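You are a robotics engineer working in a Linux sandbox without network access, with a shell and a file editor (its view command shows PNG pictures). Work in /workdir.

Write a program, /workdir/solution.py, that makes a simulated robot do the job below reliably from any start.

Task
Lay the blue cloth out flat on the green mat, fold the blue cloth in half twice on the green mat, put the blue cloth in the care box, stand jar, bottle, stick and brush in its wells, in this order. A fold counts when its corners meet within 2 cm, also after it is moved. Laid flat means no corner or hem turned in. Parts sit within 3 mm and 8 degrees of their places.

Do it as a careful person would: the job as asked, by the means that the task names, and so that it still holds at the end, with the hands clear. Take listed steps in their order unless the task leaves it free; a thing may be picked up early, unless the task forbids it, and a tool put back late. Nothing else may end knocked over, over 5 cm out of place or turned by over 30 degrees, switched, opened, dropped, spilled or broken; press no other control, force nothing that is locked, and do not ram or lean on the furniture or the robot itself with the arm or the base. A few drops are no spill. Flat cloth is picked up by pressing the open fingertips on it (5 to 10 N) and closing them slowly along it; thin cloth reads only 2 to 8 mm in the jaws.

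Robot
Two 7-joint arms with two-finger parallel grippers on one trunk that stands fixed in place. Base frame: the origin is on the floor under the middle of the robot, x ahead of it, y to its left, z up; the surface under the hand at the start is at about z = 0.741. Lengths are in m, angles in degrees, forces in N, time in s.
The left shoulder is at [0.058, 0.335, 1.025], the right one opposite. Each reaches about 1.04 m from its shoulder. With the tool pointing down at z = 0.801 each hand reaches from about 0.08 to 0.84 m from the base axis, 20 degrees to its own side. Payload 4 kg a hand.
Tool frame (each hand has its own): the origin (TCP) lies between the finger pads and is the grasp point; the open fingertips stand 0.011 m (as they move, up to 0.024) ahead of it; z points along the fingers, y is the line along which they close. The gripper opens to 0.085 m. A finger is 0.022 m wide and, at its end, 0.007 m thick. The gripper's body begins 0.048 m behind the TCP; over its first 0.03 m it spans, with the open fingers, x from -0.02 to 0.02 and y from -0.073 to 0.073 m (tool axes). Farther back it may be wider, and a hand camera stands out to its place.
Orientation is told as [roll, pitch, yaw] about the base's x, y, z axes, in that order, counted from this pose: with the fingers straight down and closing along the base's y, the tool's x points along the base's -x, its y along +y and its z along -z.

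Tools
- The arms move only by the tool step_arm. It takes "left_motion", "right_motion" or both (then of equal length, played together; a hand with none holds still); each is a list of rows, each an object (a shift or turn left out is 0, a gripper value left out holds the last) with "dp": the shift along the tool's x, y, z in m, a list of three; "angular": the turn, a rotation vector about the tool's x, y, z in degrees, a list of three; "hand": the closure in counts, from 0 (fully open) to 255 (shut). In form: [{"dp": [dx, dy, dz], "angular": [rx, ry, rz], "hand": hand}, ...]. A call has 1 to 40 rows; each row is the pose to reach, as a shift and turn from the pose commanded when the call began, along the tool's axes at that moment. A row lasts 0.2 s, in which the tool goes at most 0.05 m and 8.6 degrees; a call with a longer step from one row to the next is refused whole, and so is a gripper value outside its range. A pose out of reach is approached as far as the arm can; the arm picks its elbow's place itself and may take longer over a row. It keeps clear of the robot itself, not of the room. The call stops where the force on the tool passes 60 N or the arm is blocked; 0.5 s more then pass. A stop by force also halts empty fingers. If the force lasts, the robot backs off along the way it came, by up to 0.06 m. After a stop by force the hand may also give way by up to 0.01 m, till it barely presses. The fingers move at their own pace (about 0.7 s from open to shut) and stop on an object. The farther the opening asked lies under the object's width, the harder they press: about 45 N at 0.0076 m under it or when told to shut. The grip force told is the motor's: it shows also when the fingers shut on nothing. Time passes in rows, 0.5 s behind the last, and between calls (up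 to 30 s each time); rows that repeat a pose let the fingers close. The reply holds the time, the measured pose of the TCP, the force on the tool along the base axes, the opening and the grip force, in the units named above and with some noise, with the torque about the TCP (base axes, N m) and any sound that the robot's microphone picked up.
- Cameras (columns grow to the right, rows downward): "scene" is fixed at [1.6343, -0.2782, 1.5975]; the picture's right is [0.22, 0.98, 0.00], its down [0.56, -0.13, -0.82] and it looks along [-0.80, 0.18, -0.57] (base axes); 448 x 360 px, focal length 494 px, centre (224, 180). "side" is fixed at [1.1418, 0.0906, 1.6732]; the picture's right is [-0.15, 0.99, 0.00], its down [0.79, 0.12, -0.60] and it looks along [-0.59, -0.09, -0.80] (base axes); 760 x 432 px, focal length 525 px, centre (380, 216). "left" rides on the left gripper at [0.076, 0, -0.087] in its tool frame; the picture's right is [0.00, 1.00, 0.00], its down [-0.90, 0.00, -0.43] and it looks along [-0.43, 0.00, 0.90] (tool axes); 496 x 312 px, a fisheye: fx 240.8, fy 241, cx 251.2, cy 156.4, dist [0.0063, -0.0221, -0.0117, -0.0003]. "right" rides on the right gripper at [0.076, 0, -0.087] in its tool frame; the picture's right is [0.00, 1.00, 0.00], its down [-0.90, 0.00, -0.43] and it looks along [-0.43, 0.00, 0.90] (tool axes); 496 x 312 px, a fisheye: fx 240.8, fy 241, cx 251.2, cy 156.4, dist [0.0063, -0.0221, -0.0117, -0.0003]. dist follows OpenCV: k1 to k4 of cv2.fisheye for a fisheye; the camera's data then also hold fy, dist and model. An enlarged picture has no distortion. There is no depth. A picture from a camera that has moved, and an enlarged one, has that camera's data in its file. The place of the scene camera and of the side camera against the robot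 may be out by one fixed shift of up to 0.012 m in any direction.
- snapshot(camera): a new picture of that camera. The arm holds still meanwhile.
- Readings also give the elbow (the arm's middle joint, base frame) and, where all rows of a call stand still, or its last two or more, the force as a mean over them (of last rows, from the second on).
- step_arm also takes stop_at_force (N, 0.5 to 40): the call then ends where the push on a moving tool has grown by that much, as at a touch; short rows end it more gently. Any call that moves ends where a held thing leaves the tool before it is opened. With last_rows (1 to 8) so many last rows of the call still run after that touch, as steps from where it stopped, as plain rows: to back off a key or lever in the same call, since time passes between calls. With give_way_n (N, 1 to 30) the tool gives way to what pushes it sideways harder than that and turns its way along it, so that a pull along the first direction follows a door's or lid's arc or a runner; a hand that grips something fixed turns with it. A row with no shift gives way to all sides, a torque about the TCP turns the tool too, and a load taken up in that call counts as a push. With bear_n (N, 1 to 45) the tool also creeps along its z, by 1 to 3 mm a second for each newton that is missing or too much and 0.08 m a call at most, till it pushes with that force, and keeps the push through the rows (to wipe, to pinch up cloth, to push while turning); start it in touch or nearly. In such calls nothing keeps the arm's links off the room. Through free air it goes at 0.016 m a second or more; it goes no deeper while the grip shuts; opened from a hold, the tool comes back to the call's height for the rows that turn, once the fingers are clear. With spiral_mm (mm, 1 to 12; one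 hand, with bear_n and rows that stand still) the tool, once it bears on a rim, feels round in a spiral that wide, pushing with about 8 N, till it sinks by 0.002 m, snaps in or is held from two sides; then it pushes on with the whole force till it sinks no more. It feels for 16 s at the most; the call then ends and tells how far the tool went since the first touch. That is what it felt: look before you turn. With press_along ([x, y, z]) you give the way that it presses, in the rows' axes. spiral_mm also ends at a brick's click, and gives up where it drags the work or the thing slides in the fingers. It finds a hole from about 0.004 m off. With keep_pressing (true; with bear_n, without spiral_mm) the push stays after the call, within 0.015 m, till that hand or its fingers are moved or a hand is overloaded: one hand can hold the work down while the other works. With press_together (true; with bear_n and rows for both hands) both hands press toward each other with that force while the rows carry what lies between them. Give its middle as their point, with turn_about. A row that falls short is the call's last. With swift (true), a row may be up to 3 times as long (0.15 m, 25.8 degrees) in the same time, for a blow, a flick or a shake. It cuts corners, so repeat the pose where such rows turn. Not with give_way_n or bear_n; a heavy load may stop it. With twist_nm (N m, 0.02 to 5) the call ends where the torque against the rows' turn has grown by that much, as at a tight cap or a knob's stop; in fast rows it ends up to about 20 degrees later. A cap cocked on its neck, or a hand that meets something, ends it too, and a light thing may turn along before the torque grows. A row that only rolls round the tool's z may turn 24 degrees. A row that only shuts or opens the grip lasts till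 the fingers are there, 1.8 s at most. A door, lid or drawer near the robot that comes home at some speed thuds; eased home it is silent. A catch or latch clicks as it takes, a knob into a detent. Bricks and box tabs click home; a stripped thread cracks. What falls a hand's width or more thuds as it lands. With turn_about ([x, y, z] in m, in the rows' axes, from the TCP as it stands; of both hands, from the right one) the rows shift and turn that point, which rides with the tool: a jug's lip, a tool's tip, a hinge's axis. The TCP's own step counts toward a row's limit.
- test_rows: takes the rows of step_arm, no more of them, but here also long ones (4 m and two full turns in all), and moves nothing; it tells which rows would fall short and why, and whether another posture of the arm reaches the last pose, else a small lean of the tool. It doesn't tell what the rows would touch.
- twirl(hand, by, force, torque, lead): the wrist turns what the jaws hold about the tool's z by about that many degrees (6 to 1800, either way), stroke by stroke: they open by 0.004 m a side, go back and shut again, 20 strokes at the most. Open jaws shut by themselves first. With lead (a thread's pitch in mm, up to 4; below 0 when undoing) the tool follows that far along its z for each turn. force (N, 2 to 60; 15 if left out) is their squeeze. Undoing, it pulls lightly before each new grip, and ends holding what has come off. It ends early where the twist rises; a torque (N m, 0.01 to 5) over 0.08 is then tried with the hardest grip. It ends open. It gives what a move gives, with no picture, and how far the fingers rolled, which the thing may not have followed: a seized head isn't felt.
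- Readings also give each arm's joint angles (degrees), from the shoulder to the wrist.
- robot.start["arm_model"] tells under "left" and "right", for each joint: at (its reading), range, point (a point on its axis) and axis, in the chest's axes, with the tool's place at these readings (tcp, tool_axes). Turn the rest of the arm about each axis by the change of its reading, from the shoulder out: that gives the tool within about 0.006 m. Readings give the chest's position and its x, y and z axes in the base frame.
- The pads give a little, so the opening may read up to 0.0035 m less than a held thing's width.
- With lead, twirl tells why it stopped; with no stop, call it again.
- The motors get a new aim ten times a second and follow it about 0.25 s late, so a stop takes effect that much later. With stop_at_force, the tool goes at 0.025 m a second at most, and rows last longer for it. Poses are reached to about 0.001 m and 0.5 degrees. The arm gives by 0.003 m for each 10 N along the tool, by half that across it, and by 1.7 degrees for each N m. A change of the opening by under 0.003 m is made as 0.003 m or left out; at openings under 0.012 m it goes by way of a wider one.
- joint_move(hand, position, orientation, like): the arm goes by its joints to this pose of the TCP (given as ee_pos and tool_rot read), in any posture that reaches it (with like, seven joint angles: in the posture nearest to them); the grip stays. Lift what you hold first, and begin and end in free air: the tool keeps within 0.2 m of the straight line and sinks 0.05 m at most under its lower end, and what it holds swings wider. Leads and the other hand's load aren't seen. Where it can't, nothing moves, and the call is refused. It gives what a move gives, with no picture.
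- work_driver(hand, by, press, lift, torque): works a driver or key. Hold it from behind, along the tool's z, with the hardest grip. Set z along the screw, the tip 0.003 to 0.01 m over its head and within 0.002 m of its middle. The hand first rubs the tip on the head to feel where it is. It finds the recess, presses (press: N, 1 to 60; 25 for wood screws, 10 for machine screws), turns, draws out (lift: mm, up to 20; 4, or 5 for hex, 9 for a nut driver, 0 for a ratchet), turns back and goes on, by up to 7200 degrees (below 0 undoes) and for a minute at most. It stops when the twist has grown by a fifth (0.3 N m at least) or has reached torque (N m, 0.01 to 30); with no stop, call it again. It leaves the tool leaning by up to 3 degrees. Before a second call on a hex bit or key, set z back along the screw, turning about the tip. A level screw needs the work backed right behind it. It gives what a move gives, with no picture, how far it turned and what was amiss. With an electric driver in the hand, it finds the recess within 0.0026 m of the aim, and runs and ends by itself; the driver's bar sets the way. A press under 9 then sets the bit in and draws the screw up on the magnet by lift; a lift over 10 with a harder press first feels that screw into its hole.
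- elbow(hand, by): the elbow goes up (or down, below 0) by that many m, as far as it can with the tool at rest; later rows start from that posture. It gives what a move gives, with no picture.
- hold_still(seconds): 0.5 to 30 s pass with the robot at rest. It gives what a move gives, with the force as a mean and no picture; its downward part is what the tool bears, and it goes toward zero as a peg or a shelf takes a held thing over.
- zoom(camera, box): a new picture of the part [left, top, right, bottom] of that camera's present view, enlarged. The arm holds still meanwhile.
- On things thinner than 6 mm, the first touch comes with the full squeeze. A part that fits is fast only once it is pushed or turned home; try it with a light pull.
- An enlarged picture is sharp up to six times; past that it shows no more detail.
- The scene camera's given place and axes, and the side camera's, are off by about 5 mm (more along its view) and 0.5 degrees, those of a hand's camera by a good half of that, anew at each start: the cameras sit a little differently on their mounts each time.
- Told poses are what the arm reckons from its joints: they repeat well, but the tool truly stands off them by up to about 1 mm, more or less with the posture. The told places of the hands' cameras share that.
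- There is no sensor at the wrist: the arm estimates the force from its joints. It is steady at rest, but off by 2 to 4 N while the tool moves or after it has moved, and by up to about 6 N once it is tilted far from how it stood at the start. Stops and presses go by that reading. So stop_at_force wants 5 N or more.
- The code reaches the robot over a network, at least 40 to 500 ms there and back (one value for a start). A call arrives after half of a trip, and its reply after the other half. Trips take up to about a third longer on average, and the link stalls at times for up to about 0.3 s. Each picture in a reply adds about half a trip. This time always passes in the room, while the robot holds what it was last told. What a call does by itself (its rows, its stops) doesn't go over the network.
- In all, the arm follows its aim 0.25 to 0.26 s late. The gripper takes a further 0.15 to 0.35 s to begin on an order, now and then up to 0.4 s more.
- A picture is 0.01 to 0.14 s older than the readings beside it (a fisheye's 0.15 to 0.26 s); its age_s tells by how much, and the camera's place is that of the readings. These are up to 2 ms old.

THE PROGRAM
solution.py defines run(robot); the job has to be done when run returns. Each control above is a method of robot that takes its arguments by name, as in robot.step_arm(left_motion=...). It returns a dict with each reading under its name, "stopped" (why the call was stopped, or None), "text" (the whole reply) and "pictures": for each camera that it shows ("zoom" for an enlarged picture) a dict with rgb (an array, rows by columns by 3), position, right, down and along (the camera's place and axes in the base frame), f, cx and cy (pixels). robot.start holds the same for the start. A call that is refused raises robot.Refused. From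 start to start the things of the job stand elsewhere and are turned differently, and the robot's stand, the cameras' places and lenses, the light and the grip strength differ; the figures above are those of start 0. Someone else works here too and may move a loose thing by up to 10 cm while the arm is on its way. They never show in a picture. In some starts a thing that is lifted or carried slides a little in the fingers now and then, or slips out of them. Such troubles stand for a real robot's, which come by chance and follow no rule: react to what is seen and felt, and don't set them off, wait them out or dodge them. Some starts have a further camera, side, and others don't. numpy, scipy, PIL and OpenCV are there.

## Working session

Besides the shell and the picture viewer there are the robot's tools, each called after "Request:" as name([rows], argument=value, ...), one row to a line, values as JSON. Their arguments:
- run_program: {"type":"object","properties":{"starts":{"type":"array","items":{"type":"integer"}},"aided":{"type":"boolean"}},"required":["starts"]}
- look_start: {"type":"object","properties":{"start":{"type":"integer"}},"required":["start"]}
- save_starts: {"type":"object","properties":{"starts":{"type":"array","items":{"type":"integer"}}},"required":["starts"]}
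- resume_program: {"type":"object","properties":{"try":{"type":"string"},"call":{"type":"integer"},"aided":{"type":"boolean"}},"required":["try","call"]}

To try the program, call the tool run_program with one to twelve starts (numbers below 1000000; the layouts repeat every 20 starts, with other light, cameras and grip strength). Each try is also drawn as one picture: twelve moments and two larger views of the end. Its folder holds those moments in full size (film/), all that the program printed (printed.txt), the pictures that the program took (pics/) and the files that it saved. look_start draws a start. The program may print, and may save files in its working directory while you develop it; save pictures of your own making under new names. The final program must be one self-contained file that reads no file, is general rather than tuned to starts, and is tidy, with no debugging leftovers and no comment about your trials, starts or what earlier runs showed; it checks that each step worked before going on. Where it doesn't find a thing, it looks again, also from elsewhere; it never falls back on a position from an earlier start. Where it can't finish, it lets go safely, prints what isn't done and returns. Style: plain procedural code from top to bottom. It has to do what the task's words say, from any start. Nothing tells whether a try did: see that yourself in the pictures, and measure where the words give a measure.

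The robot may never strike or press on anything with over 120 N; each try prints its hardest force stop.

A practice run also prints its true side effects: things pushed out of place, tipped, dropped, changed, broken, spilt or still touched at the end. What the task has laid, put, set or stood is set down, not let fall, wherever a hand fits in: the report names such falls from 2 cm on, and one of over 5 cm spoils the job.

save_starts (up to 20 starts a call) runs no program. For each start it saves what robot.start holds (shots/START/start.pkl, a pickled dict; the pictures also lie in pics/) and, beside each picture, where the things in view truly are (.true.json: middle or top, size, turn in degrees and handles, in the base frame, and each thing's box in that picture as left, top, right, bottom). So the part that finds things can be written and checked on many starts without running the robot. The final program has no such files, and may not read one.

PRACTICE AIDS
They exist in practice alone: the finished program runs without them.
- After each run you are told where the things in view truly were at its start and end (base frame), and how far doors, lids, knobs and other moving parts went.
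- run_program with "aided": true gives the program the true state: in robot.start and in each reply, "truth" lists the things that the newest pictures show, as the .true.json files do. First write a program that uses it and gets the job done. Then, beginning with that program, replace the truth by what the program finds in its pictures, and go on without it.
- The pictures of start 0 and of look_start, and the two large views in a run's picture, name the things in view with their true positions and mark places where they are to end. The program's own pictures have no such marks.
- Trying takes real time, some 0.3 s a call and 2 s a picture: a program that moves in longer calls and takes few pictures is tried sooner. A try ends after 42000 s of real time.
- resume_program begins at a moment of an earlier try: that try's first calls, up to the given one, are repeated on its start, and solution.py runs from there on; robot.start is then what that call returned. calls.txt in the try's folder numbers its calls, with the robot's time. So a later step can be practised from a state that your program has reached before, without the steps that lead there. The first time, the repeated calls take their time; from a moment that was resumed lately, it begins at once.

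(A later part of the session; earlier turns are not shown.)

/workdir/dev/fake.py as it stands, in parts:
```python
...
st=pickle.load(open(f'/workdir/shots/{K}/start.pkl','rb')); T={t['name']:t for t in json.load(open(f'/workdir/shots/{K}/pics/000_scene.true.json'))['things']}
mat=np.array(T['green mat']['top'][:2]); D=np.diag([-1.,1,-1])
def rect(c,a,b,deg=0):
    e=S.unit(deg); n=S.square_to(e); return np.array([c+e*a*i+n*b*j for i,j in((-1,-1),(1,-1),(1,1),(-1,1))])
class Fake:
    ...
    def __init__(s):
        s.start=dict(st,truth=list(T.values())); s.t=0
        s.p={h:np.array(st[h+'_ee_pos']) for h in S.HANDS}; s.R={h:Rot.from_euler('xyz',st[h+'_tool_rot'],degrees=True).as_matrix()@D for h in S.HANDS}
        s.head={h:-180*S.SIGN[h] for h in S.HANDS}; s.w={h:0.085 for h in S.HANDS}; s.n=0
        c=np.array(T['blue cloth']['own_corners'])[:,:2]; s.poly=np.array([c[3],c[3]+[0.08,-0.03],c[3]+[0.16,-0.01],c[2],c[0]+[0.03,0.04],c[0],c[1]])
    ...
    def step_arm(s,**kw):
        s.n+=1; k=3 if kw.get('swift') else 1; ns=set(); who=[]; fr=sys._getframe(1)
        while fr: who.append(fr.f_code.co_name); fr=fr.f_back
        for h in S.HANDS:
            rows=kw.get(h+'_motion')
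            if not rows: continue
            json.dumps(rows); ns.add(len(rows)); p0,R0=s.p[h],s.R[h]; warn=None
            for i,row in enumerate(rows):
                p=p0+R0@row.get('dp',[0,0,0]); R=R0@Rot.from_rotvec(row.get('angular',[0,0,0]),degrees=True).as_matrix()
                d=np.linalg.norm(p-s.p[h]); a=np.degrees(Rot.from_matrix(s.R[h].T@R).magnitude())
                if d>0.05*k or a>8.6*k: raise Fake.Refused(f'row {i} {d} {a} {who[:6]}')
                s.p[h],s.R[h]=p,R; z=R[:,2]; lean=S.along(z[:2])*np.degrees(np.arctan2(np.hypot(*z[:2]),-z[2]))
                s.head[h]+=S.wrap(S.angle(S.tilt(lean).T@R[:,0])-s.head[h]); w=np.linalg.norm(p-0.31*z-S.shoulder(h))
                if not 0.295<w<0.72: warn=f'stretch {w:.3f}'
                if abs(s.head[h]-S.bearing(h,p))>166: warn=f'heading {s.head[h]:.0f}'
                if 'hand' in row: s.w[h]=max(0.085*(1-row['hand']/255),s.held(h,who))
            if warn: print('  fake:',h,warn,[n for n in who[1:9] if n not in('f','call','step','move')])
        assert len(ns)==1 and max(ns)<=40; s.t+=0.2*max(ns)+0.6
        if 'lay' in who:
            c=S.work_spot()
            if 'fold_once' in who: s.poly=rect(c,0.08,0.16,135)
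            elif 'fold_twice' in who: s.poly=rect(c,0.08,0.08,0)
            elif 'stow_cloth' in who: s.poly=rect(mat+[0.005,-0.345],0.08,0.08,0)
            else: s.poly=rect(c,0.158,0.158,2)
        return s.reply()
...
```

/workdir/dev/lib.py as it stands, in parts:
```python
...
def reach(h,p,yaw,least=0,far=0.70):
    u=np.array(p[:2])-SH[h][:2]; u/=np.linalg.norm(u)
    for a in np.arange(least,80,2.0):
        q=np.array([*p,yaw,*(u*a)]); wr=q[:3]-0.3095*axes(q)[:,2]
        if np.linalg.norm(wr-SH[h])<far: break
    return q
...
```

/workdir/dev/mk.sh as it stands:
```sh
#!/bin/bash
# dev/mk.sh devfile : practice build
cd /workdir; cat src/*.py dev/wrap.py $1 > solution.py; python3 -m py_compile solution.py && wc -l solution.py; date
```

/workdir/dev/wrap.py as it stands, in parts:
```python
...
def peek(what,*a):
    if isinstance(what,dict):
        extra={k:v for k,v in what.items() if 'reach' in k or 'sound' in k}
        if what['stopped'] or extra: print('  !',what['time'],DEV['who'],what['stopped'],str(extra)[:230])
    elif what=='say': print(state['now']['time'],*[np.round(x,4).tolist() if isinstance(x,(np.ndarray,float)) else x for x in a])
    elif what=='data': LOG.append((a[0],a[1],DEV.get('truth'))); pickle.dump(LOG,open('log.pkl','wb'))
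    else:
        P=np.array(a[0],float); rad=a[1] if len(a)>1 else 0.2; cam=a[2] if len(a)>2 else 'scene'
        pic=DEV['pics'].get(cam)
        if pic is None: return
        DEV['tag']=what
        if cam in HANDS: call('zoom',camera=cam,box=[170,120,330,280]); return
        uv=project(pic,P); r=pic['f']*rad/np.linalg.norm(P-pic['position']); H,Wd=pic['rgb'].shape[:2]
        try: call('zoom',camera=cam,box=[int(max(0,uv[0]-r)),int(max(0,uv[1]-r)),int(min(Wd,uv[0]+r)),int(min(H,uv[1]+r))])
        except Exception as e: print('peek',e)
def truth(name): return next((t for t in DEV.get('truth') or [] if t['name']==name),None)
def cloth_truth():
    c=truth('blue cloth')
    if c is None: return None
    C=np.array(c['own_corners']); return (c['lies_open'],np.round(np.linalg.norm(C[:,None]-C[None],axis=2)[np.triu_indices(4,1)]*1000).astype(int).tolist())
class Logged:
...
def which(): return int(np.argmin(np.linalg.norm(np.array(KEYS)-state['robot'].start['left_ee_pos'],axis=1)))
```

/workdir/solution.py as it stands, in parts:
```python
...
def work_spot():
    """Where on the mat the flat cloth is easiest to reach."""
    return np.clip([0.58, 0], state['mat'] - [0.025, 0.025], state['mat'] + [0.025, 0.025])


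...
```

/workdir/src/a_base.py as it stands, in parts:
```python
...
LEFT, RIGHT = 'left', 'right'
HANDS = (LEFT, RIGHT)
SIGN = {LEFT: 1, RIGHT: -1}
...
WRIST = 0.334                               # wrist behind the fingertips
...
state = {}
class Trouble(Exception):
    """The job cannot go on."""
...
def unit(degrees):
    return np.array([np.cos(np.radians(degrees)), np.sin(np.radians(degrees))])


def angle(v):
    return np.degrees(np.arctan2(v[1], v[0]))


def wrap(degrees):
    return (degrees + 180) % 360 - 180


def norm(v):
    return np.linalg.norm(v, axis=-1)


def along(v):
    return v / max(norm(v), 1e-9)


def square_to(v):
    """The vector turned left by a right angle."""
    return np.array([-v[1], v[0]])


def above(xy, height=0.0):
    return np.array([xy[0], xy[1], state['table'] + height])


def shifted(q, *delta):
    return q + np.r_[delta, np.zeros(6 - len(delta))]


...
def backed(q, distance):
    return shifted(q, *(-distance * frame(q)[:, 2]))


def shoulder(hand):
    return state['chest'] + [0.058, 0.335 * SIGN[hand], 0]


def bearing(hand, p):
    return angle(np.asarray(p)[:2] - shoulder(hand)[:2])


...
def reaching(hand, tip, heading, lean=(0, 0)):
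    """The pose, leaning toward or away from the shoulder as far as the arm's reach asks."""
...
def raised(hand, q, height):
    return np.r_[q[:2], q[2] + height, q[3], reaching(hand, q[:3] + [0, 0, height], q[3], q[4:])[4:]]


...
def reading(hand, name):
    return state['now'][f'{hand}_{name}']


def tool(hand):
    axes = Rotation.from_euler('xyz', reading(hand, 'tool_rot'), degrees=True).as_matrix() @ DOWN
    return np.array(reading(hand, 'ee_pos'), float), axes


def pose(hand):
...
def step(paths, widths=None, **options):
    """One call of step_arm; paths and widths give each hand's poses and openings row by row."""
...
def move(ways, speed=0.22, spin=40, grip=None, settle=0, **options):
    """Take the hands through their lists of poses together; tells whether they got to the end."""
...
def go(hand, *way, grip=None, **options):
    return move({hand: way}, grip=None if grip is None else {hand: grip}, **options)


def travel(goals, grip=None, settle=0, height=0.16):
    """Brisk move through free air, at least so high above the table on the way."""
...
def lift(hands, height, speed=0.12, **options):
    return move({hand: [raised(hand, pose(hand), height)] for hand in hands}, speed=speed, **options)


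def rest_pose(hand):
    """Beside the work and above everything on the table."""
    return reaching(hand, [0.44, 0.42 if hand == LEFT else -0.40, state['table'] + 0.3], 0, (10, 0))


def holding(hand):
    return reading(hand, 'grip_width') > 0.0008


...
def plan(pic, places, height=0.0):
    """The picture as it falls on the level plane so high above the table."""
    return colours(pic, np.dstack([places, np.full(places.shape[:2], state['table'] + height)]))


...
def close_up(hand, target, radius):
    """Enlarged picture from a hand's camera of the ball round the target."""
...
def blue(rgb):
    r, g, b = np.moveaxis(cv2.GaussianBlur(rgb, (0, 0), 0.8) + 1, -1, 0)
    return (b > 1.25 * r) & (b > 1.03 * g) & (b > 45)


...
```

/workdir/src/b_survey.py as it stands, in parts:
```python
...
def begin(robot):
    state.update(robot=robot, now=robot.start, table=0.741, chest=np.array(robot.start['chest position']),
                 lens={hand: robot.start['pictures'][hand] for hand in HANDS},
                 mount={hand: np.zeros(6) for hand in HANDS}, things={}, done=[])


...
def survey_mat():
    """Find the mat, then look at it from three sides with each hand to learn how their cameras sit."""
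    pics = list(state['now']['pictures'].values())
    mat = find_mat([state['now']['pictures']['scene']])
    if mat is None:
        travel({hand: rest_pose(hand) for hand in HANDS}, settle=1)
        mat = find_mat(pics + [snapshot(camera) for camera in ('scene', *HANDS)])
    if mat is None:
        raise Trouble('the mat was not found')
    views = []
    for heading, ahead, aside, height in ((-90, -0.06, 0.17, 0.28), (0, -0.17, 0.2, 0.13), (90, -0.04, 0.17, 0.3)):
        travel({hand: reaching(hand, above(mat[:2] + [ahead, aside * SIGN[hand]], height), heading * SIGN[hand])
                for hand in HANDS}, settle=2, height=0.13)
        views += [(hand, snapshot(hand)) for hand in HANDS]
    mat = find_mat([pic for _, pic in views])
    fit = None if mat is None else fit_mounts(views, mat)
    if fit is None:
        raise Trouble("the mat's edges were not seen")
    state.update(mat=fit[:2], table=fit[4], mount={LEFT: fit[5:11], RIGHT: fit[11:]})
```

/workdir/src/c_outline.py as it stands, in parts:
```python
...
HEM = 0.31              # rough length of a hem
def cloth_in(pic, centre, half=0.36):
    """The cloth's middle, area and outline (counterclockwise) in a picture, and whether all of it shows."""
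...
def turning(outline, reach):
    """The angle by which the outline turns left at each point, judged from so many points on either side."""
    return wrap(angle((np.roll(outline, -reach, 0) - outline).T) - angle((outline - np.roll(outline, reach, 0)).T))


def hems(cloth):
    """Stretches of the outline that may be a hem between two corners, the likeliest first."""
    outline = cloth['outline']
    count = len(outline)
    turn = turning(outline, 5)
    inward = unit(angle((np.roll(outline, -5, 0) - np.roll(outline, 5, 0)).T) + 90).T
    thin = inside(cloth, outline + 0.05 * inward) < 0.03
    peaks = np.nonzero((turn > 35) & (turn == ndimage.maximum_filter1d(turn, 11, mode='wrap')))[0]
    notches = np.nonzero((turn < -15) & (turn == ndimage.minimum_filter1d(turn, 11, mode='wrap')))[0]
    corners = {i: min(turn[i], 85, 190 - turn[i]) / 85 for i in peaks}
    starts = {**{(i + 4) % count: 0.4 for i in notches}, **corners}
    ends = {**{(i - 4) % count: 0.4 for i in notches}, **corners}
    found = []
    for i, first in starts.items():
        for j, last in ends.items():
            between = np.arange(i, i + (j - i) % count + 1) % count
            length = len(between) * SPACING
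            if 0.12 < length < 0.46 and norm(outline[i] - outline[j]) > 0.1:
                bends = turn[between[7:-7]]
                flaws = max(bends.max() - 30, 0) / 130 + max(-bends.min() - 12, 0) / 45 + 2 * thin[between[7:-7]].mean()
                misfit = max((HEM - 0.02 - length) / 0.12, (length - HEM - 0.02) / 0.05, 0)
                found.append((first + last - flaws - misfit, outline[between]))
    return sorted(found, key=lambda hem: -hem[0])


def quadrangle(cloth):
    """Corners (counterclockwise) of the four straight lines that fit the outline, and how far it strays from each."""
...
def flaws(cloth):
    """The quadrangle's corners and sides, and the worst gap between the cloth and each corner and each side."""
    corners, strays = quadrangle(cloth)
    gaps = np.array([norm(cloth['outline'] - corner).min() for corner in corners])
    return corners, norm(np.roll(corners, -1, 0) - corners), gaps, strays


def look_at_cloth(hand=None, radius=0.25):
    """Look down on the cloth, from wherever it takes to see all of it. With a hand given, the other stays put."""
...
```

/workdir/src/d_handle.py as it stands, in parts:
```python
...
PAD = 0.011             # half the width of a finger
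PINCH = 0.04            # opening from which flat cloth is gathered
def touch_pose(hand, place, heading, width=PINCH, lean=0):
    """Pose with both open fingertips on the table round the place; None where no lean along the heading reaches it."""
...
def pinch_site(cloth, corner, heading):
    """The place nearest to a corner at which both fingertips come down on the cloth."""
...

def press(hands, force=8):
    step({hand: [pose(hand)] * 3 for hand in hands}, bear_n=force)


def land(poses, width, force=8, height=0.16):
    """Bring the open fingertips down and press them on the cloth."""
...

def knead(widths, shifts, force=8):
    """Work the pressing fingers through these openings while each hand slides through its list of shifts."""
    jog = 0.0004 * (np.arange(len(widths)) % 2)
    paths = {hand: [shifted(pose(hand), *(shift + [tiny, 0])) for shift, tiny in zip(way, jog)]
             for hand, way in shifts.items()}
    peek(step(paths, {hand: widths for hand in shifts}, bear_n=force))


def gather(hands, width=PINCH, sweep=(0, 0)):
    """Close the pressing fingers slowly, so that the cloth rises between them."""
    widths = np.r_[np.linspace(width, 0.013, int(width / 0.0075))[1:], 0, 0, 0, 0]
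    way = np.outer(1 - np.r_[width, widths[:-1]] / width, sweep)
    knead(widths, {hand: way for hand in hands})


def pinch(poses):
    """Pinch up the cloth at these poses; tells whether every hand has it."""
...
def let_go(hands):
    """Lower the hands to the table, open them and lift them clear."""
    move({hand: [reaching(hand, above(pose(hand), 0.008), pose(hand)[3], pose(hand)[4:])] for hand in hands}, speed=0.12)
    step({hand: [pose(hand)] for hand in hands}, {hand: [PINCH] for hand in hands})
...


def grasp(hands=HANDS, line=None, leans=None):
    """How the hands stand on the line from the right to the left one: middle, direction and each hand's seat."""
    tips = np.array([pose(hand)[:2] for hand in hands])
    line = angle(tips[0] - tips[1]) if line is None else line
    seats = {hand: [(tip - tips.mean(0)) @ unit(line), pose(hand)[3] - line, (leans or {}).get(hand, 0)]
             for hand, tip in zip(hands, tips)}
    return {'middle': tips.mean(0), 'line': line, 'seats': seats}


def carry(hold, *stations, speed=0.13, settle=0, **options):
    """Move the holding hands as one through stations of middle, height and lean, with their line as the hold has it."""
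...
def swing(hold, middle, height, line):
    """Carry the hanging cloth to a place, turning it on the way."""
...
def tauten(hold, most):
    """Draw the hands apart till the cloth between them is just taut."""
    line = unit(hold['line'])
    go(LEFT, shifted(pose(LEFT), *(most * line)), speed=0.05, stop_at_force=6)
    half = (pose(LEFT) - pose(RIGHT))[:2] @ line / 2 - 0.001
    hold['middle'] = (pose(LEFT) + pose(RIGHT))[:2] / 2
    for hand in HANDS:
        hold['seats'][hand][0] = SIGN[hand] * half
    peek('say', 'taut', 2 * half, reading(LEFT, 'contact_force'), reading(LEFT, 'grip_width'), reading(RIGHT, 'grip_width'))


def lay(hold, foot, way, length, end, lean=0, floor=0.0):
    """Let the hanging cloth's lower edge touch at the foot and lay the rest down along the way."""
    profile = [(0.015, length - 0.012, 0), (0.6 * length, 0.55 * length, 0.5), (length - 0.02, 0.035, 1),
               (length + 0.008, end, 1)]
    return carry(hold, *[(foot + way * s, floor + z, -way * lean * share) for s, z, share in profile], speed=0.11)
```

View /workdir/tmp/t.png

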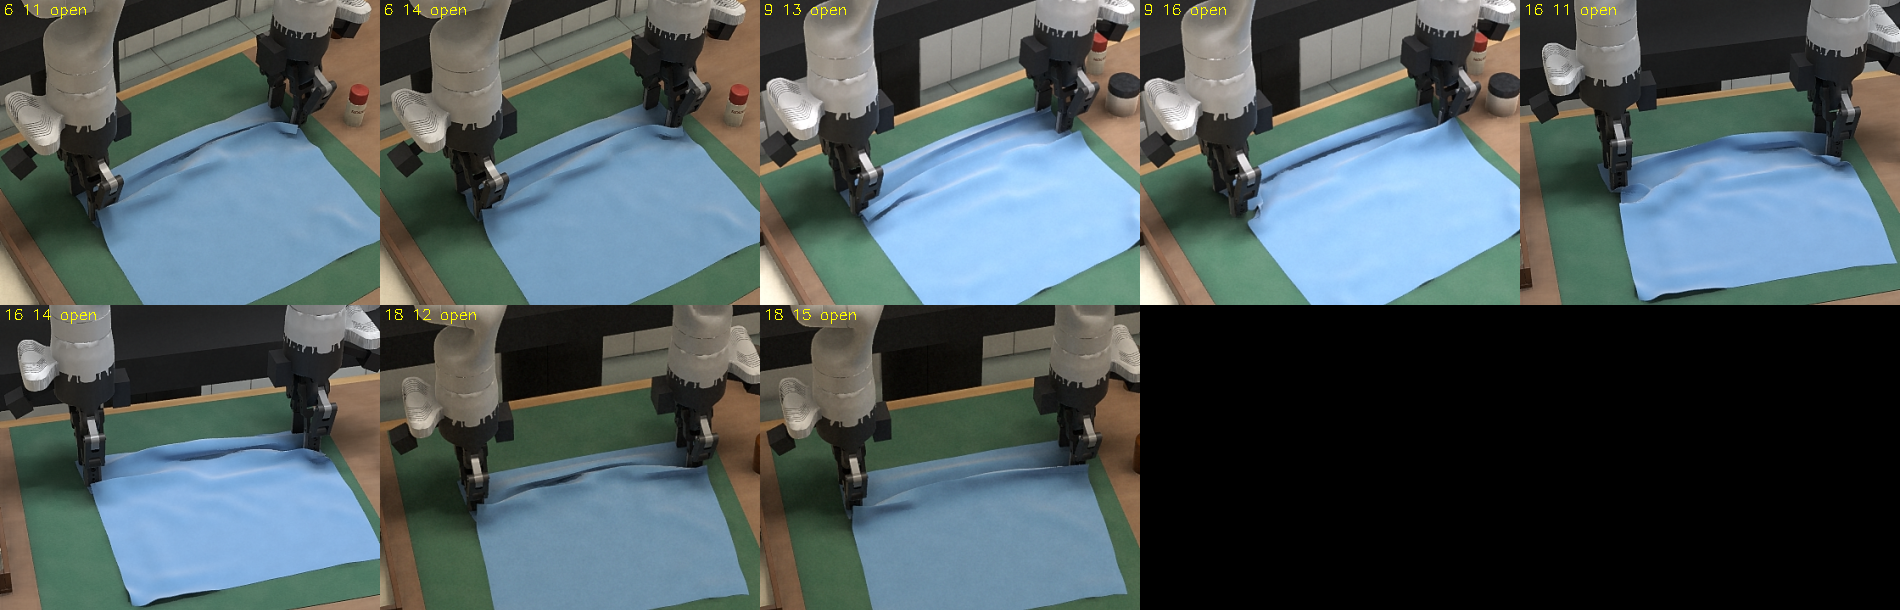

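```bash
cd /workdir; python3 - <<'EOF'
s=open('src/d_handle.py').read()
s=s.replace("jog = 0.0004 * (np.arange(len(widths)) % 2)","jog = 0.0008 * (np.arange(len(widths)) % 2)")
s=s.replace("def knead(widths, shifts, force=8):","def knead(widths, shifts, force=8, **options):").replace("bear_n=force))","bear_n=force, **options))")
s=s.replace("[1:], 0, 0, 0, 0]","[1:], 0, 0, 0, 0, 0]")
s=s.replace("line = angle(tips[0] - tips[1]) if line is None else line","line = 90 + wrap(angle(tips[0] - tips[1]) - 90) if line is None else line")
s=s.replace("@ line / 2 - 0.001","@ line / 2 - 0.002")
s=s.replace('''    profile = [(0.015, length - 0.012, 0), (0.6 * length''','''    profile = [(0.1 * length, length - 0.018, 0), (0.6 * length''')
s=s.replace('''def press(hands, force=8):''','''def apart(poses):
    """Whether both hands can be at these poses at once."""
    if any(q is None for q in poses.values()):
        return False
    left, right = (np.linspace(poses[hand][:3], backed(poses[hand], WRIST)[:3], 8) for hand in HANDS)
    return norm(left[:, None] - right).min() > 0.2 and abs(wrap(angle(left[0] - right[0]) - 90)) < 108


def press(hands, force=8):''')
open('src/d_handle.py','w').write(s)
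s=open('src/c_outline.py').read()
s=s.replace("found.append((first + last - flaws - misfit, outline[between]))","found.append((first + last - flaws - misfit + 3 * min(length - HEM, 0), outline[between]))")
open('src/c_outline.py','w').write(s)
EOF
cat > src/e_spread.py <<'EOF'

# ---------------------------------------------------------------- laying the cloth flat

def on_mat(wish, slack):
    """The place nearest to the wished one that lies within so much of the mat's middle."""
    return np.clip(wish, state['mat'] - slack, state['mat'] + slack)


def corner_pose(hand, cloth, corner, heading=None):
    heading = bearing(hand, corner) if heading is None else heading
    return touch_pose(hand, pinch_site(cloth, corner, heading), heading)


def hem_poses(cloth, hem):
    """Poses that pinch both ends of a hem into a ridge along it, the left hand at its start; None if out of reach."""
    line = 90 + wrap(angle(hem[0] - hem[-1]) - 90)
    poses = {}
    for hand, end in zip(HANDS, hem[[0, -1]]):
        heading = line - 90 + 90 * SIGN[hand]
        if abs(heading - bearing(hand, end)) > 150:
            heading -= 180 * SIGN[hand]
        poses[hand] = corner_pose(hand, cloth, end, heading)
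    return poses if apart(poses) and norm(hem[0] - hem[-1]) > HEM - 0.06 else None


def other_end(cloth, tip, side):
    """The corner at the end of the hem that trails from the holding hand on that side of the cloth."""
    outline, turn = cloth['outline'], turning(cloth['outline'], 5)
    length = norm(outline - tip)
    misfit = np.maximum((HEM - 0.06 - length) / 0.12, (length - HEM - 0.01) / 0.04).clip(0)
    aside = side * wrap(angle((outline - tip).T) - angle(cloth['middle'] - tip))
    return outline[np.argmax(np.minimum(turn, 90 + turn / 10) / 85 - misfit + np.minimum(aside, 40) / 50)]


def draw_out(cloth, first, second):
    """Draw one end of a hem across the mat with the right hand, then take its other end with the left one."""
    travel({LEFT: rest_pose(LEFT)})
    if not pinch({RIGHT: corner_pose(RIGHT, cloth, first)}):
        return False
    target = state['mat'] + [0.03, -0.15]
    goal = second + along(target - second) * min(norm(target - second), HEM + 0.12)
    turn = np.clip(wrap(angle(second - goal) - angle(second - first)), -45, 45)
    go(RIGHT, reaching(RIGHT, above(goal, 0.025), bearing(RIGHT, goal) + turn), speed=0.12)
    side = np.sign(wrap(angle(second - first) - angle(cloth['middle'] - first)))
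    state['cloth'] = goal + 0.19 * along(second - goal)
    cloth = look_at_cloth(LEFT)
    return pinch({LEFT: corner_pose(LEFT, cloth, other_end(cloth, goal, side))}) and holding(RIGHT)


def shake_out(cloth, hem):
    """Hang the cloth from both ends of a hem and lay it down away from the robot."""
    ends = min((hem[[0, -1]], hem[[-1, 0]]), key=lambda pair: sum(
        norm(end - shoulder(hand)[:2]) ** 4 for hand, end in zip(HANDS, pair)))
    poses = {hand: corner_pose(hand, cloth, end) for hand, end in zip(HANDS, ends)}
    together = apart(poses) and norm(cloth['middle'] - state['mat']) < 0.17
    if not (pinch(poses) if together else draw_out(cloth, ends[1], ends[0])):
        return let_go([hand for hand in HANDS if pose(hand)[2] < state['table'] + 0.08])
    hold, spot = grasp(), on_mat([0.58, 0], 0.025)
    swing(hold, [np.clip(hold['middle'][0], spot[0] - 0.05, spot[0] + 0.1), spot[1]], 0.22, 90)
    tauten(hold, max(0.33 - 2 * hold['seats'][LEFT][0], 0.01))
    length, foot = HEM - 0.035, spot - [HEM / 2, 0]
    carry(hold, (hold['middle'], length + 0.06, 0), (foot - [0.07, 0], length + 0.03, 0), speed=0.15, settle=3)
    peek('hang', above(foot, 0.17), 0.25)
    lay(hold, foot, unit(0), length, 0.015)
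    let_go(HANDS)
    state['cloth'] = spot


def lay_flat(poses):
    """Hang the cloth from a hem, lay it down toward the robot and stroke that hem out."""
    if not pinch(poses):
        return let_go(HANDS)
    hold, spot = grasp(), on_mat([0.58, 0], 0.025)
    length, foot = HEM - 0.04, spot + [HEM / 2 + 0.015, 0]
    swing(hold, spot, 0.22, 90)
    tauten(hold, 0.05)
    carry(hold, (spot + [0.1, 0], length + 0.04, 0), (foot + [0.06, 0], length + 0.025, 0), speed=0.15, settle=3)
    peek('hang', above(foot, 0.17), 0.25)
    lay(hold, foot, unit(180), length, 0.018)
    carry(hold, (hold['middle'] + [0.016, 0], 0.003, 0), speed=0.05)
    press(HANDS, 5)
    widths = np.r_[np.linspace(0.013, PINCH, 5), PINCH, PINCH]
    knead(widths, {hand: np.outer(np.r_[0, widths[:-1]], [0.5, 0]) for hand in HANDS}, 5)
    knead([PINCH] * 6, {hand: np.outer(np.linspace(0.2, 1.2, 6).clip(0, 1), [-0.06, 0.006 * SIGN[hand]])
                        for hand in HANDS}, 5)
    lift(HANDS, 0.06)
    state['cloth'] = spot


def roughness(cloth):
    """How far the cloth is from lying as a flat square; up to 1 it does."""
    _, sides, gaps, strays = flaws(cloth)
    return max(gaps.max() / 0.008, strays.max() / 0.007, (1 - sides.min() / sides.max()) / 0.065)


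def spread_cloth():
    """Hang the cloth from its best hem and lay it down, again and again till it lies flat on the mat."""
    for attempt in range(8):
        cloth = look_at_cloth()
        peek('cloth', cloth)
        if roughness(cloth) <= 1 and np.abs(cloth['outline'] - state['mat']).max() < state['mat size']:
            return cloth
        choices = [(score, hem, hem_poses(cloth, hem)) for score, hem in hems(cloth)[:5]]
        score, hem, poses = max(choices, key=lambda choice: choice[0] + 0.2 * bool(choice[2]))
        peek('say', 'hem', score, bool(poses), angle(hem[0] - hem[-1]))
        if poses and norm(cloth['middle'] - state['mat']) < 0.17:
            lay_flat(poses)
        else:
            shake_out(cloth, hem)
    raise Trouble('the cloth could not be laid flat')
EOF
cat > src/f_fold.py <<'EOF'

# ---------------------------------------------------------------- folding

def facing(cloth):
    """The cloth's corners: near right, far right, far left, near left."""
    corners = quadrangle(cloth)[0]
    return np.roll(corners, -np.argmin(corners.sum(1)), 0)


def slip_off(hands):
    """Open the leaning fingers a little and draw them off the crease toward the robot."""
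    step({hand: [pose(hand)] for hand in hands}, {hand: [0.022] for hand in hands})
    move({hand: [reaching(hand, pose(hand)[:3] + shift, pose(hand)[3], pose(hand)[4:] * share)
                 for shift, share in (([-0.035, 0, 0.02], 1), ([-0.04, 0, 0.08], 0.5))] for hand in hands}, speed=0.1)


def fold_once(cloth):
    """Lift the flat cloth by its middle line and lay it down double, with the crease toward the robot."""
    corners = facing(cloth)
    ends = {LEFT: corners[2:].mean(0), RIGHT: corners[:2].mean(0)}
    line = angle(ends[LEFT] - ends[RIGHT])
    ahead = unit(line - 90) * DEV['delta']
    if not pinch({hand: touch_pose(hand, ends[hand] + ahead - SIGN[hand] * 0.014 * unit(line),
                                   line - 90 + 90 * SIGN[hand]) for hand in HANDS}):
        return let_go(HANDS)
    hold = grasp()
    half = np.mean([norm(corners[1] - corners[0]), norm(corners[2] - corners[3])]) / 2
    spot = on_mat([0.595, -0.08], [0.11, 0.035])
    foot, length = spot + [half / 2, 0], half - PINCH / 2
    carry(hold, (hold['middle'], length + 0.03, 0), speed=0.12)
    swing(hold, foot + [0.03, 0], length + 0.025, 90)
    peek('hang', above(foot, 0.1), 0.2)
    lay(hold, foot, unit(180), length, 0.015, lean=32)
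    slip_off(HANDS)
    state['cloth'] = spot
    return True


def edge_of(pic, point, out, offsets, reach=0.025):
    """How far beyond the point the cloth ends in this direction, on lines so far to the side of it."""
    ticks = np.arange(-reach, reach, 0.0004)
    lines = point + np.outer(offsets, square_to(out))
    strips = plan(pic, (lines[:, None, None] + np.linspace(-0.003, 0.003, 7)[:, None, None] * square_to(out)
                        + ticks[:, None] * out).reshape(-1, len(ticks), 2), 0.001)
    share = blue(strips).reshape(len(offsets), 7, -1).mean(1) > 0.5
    return np.array([ticks[np.nonzero(row)[0][-1]] if row.any() else np.nan for row in share])


def fold_twice(cloth):
    """Lift the doubled cloth by its short middle line and lay it down in four layers.

    Fingers on two layers take only the upper one. So the left hand first strokes the upper hem back a little,
    and the right one gathers the lower layer by the strip that this bares.
    """
    corners = facing(cloth)
    crease, hem = corners[[0, 3]].mean(0), corners[1:3].mean(0)
    line = angle(corners[2] - corners[1] + corners[3] - corners[0]) - 90
    out, width = unit(line), DEV['width']
    hover = shifted(touch_pose(RIGHT, hem, line, width), 0, 0, 0.05)
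    stroke = touch_pose(LEFT, crease + 0.055 * out, line, width, 24)
    travel({LEFT: raised(LEFT, stroke, 0.05), RIGHT: hover}, grip={hand: width for hand in HANDS}, settle=1)
    close_up(RIGHT, above(hem), 0.05)
    go(LEFT, shifted(stroke, 0, 0, 0.006), speed=0.1)
    press([LEFT], 5)
    knead([width] * 6, {LEFT: np.outer(np.linspace(0.2, 1.2, 6).clip(0, 1), -DEV['slide'] * out)}, 5,
          press_along=(tool(LEFT)[1].T @ [0, 0, -1]).tolist(), keep_pressing=True)
    edge = edge_of(close_up(RIGHT, above(hem), 0.05), hem, out, [-width / 2, width / 2])
    peek('say', 'edge', edge)
    place = hem + (edge.mean() + PAD - DEV['overlap']) * out
    go(RIGHT, shifted(touch_pose(RIGHT, place, line, width), 0, 0, 0.006), speed=0.08)
    press([RIGHT])
    close_up(RIGHT, above(hem), 0.05)
    lift([LEFT], 0.025)
    near = touch_pose(LEFT, crease + 0.013 * out, line, width, 24)
    go(LEFT, shifted(near, 0, 0, 0.03), settle=1)
    edge = edge_of(close_up(LEFT, above(crease), 0.05), crease, -out, [-width / 2, width / 2])
    peek('say', 'crease', edge)
    go(LEFT, shifted(near, *(-np.nan_to_num(edge).mean() * out), 0.006), speed=0.08)
    press(HANDS)
    gather(HANDS, width)
    hold = grasp(leans={LEFT: -24})
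    carry(hold, (hold['middle'], 0.05, 0), speed=0.1, settle=1)
    peek('say', 'lifted', *[(reading(hand, 'grip_width'), reading(hand, 'grip_force')) for hand in HANDS])
    close_up(RIGHT, above(hem, 0.03), 0.07)
    half = np.mean([norm(corners[2] - corners[1]), norm(corners[3] - corners[0])]) / 2
    spot = on_mat([0.59, -0.08], 0.1)
    foot, length = spot + [half / 2, 0], half - width / 2
    carry(hold, (hold['middle'], length + 0.035, 0), speed=0.1)
    peek('hang', above(hold['middle'], 0.1), 0.14)
    swing(hold, foot + [0.03, 0], length + 0.025, 90)
    peek('hang', above(foot, 0.1), 0.14)
    lay(hold, foot, unit(180), length, 0.015, lean=30)
    slip_off(HANDS)
    state['cloth'] = spot
    return True


def stow_cloth(cloth, box):
    """Pinch the folded cloth across the middle of its last crease and lay it in the box."""
    corners = facing(cloth)
    crease = corners[[0, 3]].mean(0)
    inward = along(corners[1:3].mean(0) - crease)
    depth = norm(corners[1:3].mean(0) - crease)
    land({RIGHT: touch_pose(RIGHT, crease + 0.015 * inward, angle(inward) - 90, 0.05)}, 0.05)
    gather([RIGHT], 0.05, 0.022 * inward)
    hold = grasp([RIGHT], angle(inward) + 90)
    start, length = hold['middle'], depth - 0.04
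    carry(hold, (start + 0.015 * inward, 0.06, 0), (start + 0.06 * inward, 0.12, 0), (start + 0.09 * inward, 0.18, 0),
          speed=0.1)
    peek('say', 'stow', reading(RIGHT, 'grip_width'))
    end = box - [0.04, 0]
    swing(hold, end + [length, 0], 0.185, 90)
    peek('hang', above(end + [length, 0], 0.12), 0.14)
    carry(hold, *[(end + [back, 0], 0.005 + z, 0) for back, z in (
        (length - 0.005, length + 0.02), (length - 0.025, length - 0.012), (0.4 * length, 0.55 * length),
        (0.015, 0.03), (0, 0.004))], speed=0.08)
    widths = np.r_[np.linspace(0.013, 0.032, 4), 0.032, 0.032]
    step({RIGHT: [shifted(pose(RIGHT), -0.4 * w) for w in np.r_[0, widths[:-1]]]}, {RIGHT: widths})
    lift([RIGHT], 0.08)
    state['cloth'] = box
EOF
python3 - <<'EOF'
s=open('/workdir/src/b_survey.py').read()
s=s.replace("state.update(mat=fit[:2], table=fit[4], mount={LEFT: fit[5:11], RIGHT: fit[11:]})","state.update({'mat': fit[:2], 'mat size': fit[3], 'table': fit[4], 'mount': {LEFT: fit[5:11], RIGHT: fit[11:]}})")
open('/workdir/src/b_survey.py','w').write(s)
s=open('/workdir/dev/wrap.py').read()
s=s.replace("        if what['stopped'] or extra: print('  !',what['time'],DEV['who'],what['stopped'],str(extra)[:230])","        if (what['stopped'] or extra) and 'as much as was asked' not in str(what['stopped']): print('  !',what['time'],DEV['who'],str(what['stopped'])[:70],str(list(extra.values()))[:130] if extra else '')")
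s=s.replace("    elif what=='say': print(state['now']['time'],*[np.round(x,4).tolist() if isinstance(x,(np.ndarray,float)) else x for x in a])","""    elif what=='say': open('notes.txt','a').write(' '.join(str(np.round(x,4).tolist() if isinstance(x,(np.ndarray,float)) else x) for x in (state['now']['time'],*a))+'\\n')
    elif what=='cloth':
        C,S,G,D=flaws(a[0]); mm=lambda v:np.round(v*1000).astype(int).tolist(); peek('say','cloth',cloth_truth(),'sides',mm(S),'gaps',mm(G),'strays',mm(D))""")
open('/workdir/dev/wrap.py','w').write(s)
EOF
cat > dev/u2.py <<'EOF'
def run(robot):
    try:
        begin(Logged(robot)); k=which(); DEV.update(delta=(0,0.004)[k%2],width=0.045,slide=(0.016,0.022)[k//2%2],overlap=0.006); peek('say',{a:DEV[a] for a in('delta','slide')})
        box=np.array(truth('care box')['top'][:2]); survey_mat()
        state['cloth']=cloth_in(robot.start['pictures']['scene'],state['mat'],0.6)['middle']
        c=spread_cloth(); out=[cloth_truth()]
        if fold_once(c):
            c=look_at_cloth(RIGHT if 0 else None,0.21); peek('cloth',c); out.append(cloth_truth())
            fold_twice(c); c=look_at_cloth(None,0.15); peek('cloth',c); out.append(cloth_truth()); peek('quarter',above(state['cloth']),0.13)
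            stow_cloth(c,box); c=look_at_cloth(None,0.16); peek('cloth',c); out.append(cloth_truth())
        print(out)
    except Exception as e:
        import traceback; print(traceback.format_exc()[-300:])
EOF
dev/mk.sh dev/u2.py; for k in 0 8 10 1 19; do python3 dev/fake.py $k; done
```

```text
919 solution.py
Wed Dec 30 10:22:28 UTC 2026
  DEV['who']='/'.join(names[:2][::-1]); r=getattr(s.r,name)(**kw); DEV['n']+=1
                                            ~~~~~~~~~~~~~~~~~^^^^^^
  File "/workdir/dev/fake.py", line 43, in step_arm
    c=S.work_spot()
      ^^^^^^^^^^^
AttributeError: module 'solution' has no attribute 'work_spot'

calls 21 time 48
  DEV['who']='/'.join(names[:2][::-1]); r=getattr(s.r,name)(**kw); DEV['n']+=1
                                            ~~~~~~~~~~~~~~~~~^^^^^^
  File "/workdir/dev/fake.py", line 43, in step_arm
    c=S.work_spot()
      ^^^^^^^^^^^
AttributeError: module 'solution' has no attribute 'work_spot'

calls 21 time 48
  DEV['who']='/'.join(names[:2][::-1]); r=getattr(s.r,name)(**kw); DEV['n']+=1
                                            ~~~~~~~~~~~~~~~~~^^^^^^
  File "/workdir/dev/fake.py", line 43, in step_arm
    c=S.work_spot()
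      ^^^^^^^^^^^
AttributeError: module 'solution' has no attribute 'work_spot'

calls 22 time 51
  fake: left heading -450 ['travel', 'survey_mat', 'run', '<module>']
  fake: left heading -194 ['travel', 'survey_mat', 'run', '<module>']
  DEV['who']='/'.join(names[:2][::-1]); r=getattr(s.r,name)(**kw); DEV['n']+=1
                                            ~~~~~~~~~~~~~~~~~^^^^^^
  File "/workdir/dev/fake.py", line 43, in step_arm
    c=S.work_spot()
      ^^^^^^^^^^^
AttributeError: module 'solution' has no attribute 'work_spot'

calls 21 time 55
  fake: left heading -173 ['travel', 'survey_mat', 'run', '<module>']
  DEV['who']='/'.join(names[:2][::-1]); r=getattr(s.r,name)(**kw); DEV['n']+=1
                                            ~~~~~~~~~~~~~~~~~^^^^^^
  File "/workdir/dev/fake.py", line 43, in step_arm
    c=S.work_spot()
      ^^^^^^^^^^^
AttributeError: module 'solution' has no attribute 'work_spot'

calls 22 time 51
```

```bash
cd /workdir; python3 - <<'EOF'
s=open('dev/fake.py').read()
s=s.replace("s.head={h:-180*S.SIGN[h] for h in S.HANDS}","s.head={h:180*round((S.angle(s.p[h][:2]-[.058,.335*S.SIGN[h]])-S.SIGN[h]*(8+st[h+'_joint angles'][6]))/180) for h in S.HANDS}")
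s=s.replace("if 'lay' in who:","if 'lay' in who or 'stow_cloth' in who:").replace("c=S.work_spot()","c=S.on_mat([0.58,0],0.025)").replace("rect(c,0.08,0.16,135)","rect(S.on_mat([0.595,-0.08],[0.11,0.035]),0.078,0.157,1)").replace("rect(c,0.08,0.08,0)","rect(S.on_mat([0.59,-0.08],0.1),0.08,0.08,0)")
open('dev/fake.py','w').write(s)
EOF
for k in 0 8 10 1 19 15; do python3 dev/fake.py $k | cut -c1-150; done; tail -22 tmp/notes.txt
```

```text
[(0.27, [104, 261, 120, 177, 50, 212]), (0.27, [104, 261, 120, 177, 50, 212]), (0.27, [104, 261, 120, 177, 50, 212]), (0.27, [104, 261, 120, 177, 50, 
calls 64 time 133
[(0.29, [104, 245, 129, 162, 69, 215]), (0.29, [104, 245, 129, 162, 69, 215]), (0.29, [104, 245, 129, 162, 69, 215]), (0.29, [104, 245, 129, 162, 69, 
calls 64 time 134
[(0.28, [99, 265, 112, 168, 58, 196]), (0.28, [99, 265, 112, 168, 58, 196]), (0.28, [99, 265, 112, 168, 58, 196]), (0.28, [99, 265, 112, 168, 58, 196]
calls 65 time 136
[(0.26, [101, 245, 123, 154, 70, 202]), (0.26, [101, 245, 123, 154, 70, 202]), (0.26, [101, 245, 123, 154, 70, 202]), (0.26, [101, 245, 123, 154, 70, 
calls 64 time 135
  fake: left heading -173 ['travel', 'survey_mat', 'run', '<module>']
[(0.25, [96, 272, 156, 179, 92, 196]), (0.25, [96, 272, 156, 179, 92, 196]), (0.25, [96, 272, 156, 179, 92, 196]), (0.25, [96, 272, 156, 179, 92, 196]
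calls 65 time 135
  fake: left heading 172 ['travel', 'survey_mat', 'run', '<module>']
[(0.27, [99, 275, 121, 184, 64, 218]), (0.27, [99, 275, 121, 184, 64, 218]), (0.27, [99, 275, 121, 184, 64, 218]), (0.27, [99, 275, 121, 184, 64, 218]
calls 64 time 135
77.6 cloth (0.25, [96, 272, 156, 179, 92, 196]) sides [315, 156, 314, 156] gaps [3, 3, 3, 4] strays [1, 1, 1, 1]
85.0 edge [0.0006, 0.001]
90.0 crease [-0.0002, 0.0006]
96.6 lifted (0.002, 30.0) (0.002, 30.0)
111.8 cloth (0.25, [96, 272, 156, 179, 92, 196]) sides [159, 159, 159, 159] gaps [3, 3, 3, 3] strays [0, 0, 0, 0]
122.6 stow 0.002
135.4 cloth (0.25, [96, 272, 156, 179, 92, 196]) sides [159, 159, 159, 159] gaps [3, 3, 3, 3] strays [0, 0, 0, 0]
0.0 {'delta': 0.004, 'slide': 0.022}
11.6 cloth (0.27, [99, 275, 121, 184, 64, 218]) sides [149, 263, 166, 131] gaps [10, 3, 17, 3] strays [109, 75, 40, 45]
11.6 hem 1.435 False -143.6581
22.4 pinch ('r', 0.002, 30.0)
35.6 pinch ('l', 0.002, 30.0)
40.0 taut 0.3287 [0, 0, 0] 0.002 0.002
55.4 cloth (0.27, [99, 275, 121, 184, 64, 218]) sides [315, 315, 315, 315] gaps [3, 3, 3, 3] strays [1, 1, 1, 1]
64.0 pinch ('l', 0.002, 30.0) ('r', 0.002, 30.0)
77.2 cloth (0.27, [99, 275, 121, 184, 64, 218]) sides [314, 156, 314, 156] gaps [3, 3, 3, 4] strays [1, 1, 1, 1]
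84.6 edge [0.0006, 0.0014]
89.6 crease [-0.0002, 0.0006]
96.2 lifted (0.002, 30.0) (0.002, 30.0)
111.4 cloth (0.27, [99, 275, 121, 184, 64, 218]) sides [159, 161, 159, 160] gaps [4, 3, 3, 3] strays [1, 0, 0, 0]
122.2 stow 0.002
134.8 cloth (0.27, [99, 275, 121, 184, 64, 218]) sides [159, 159, 159, 159] gaps [3, 3, 3, 3] strays [0, 0, 0, 0]
```

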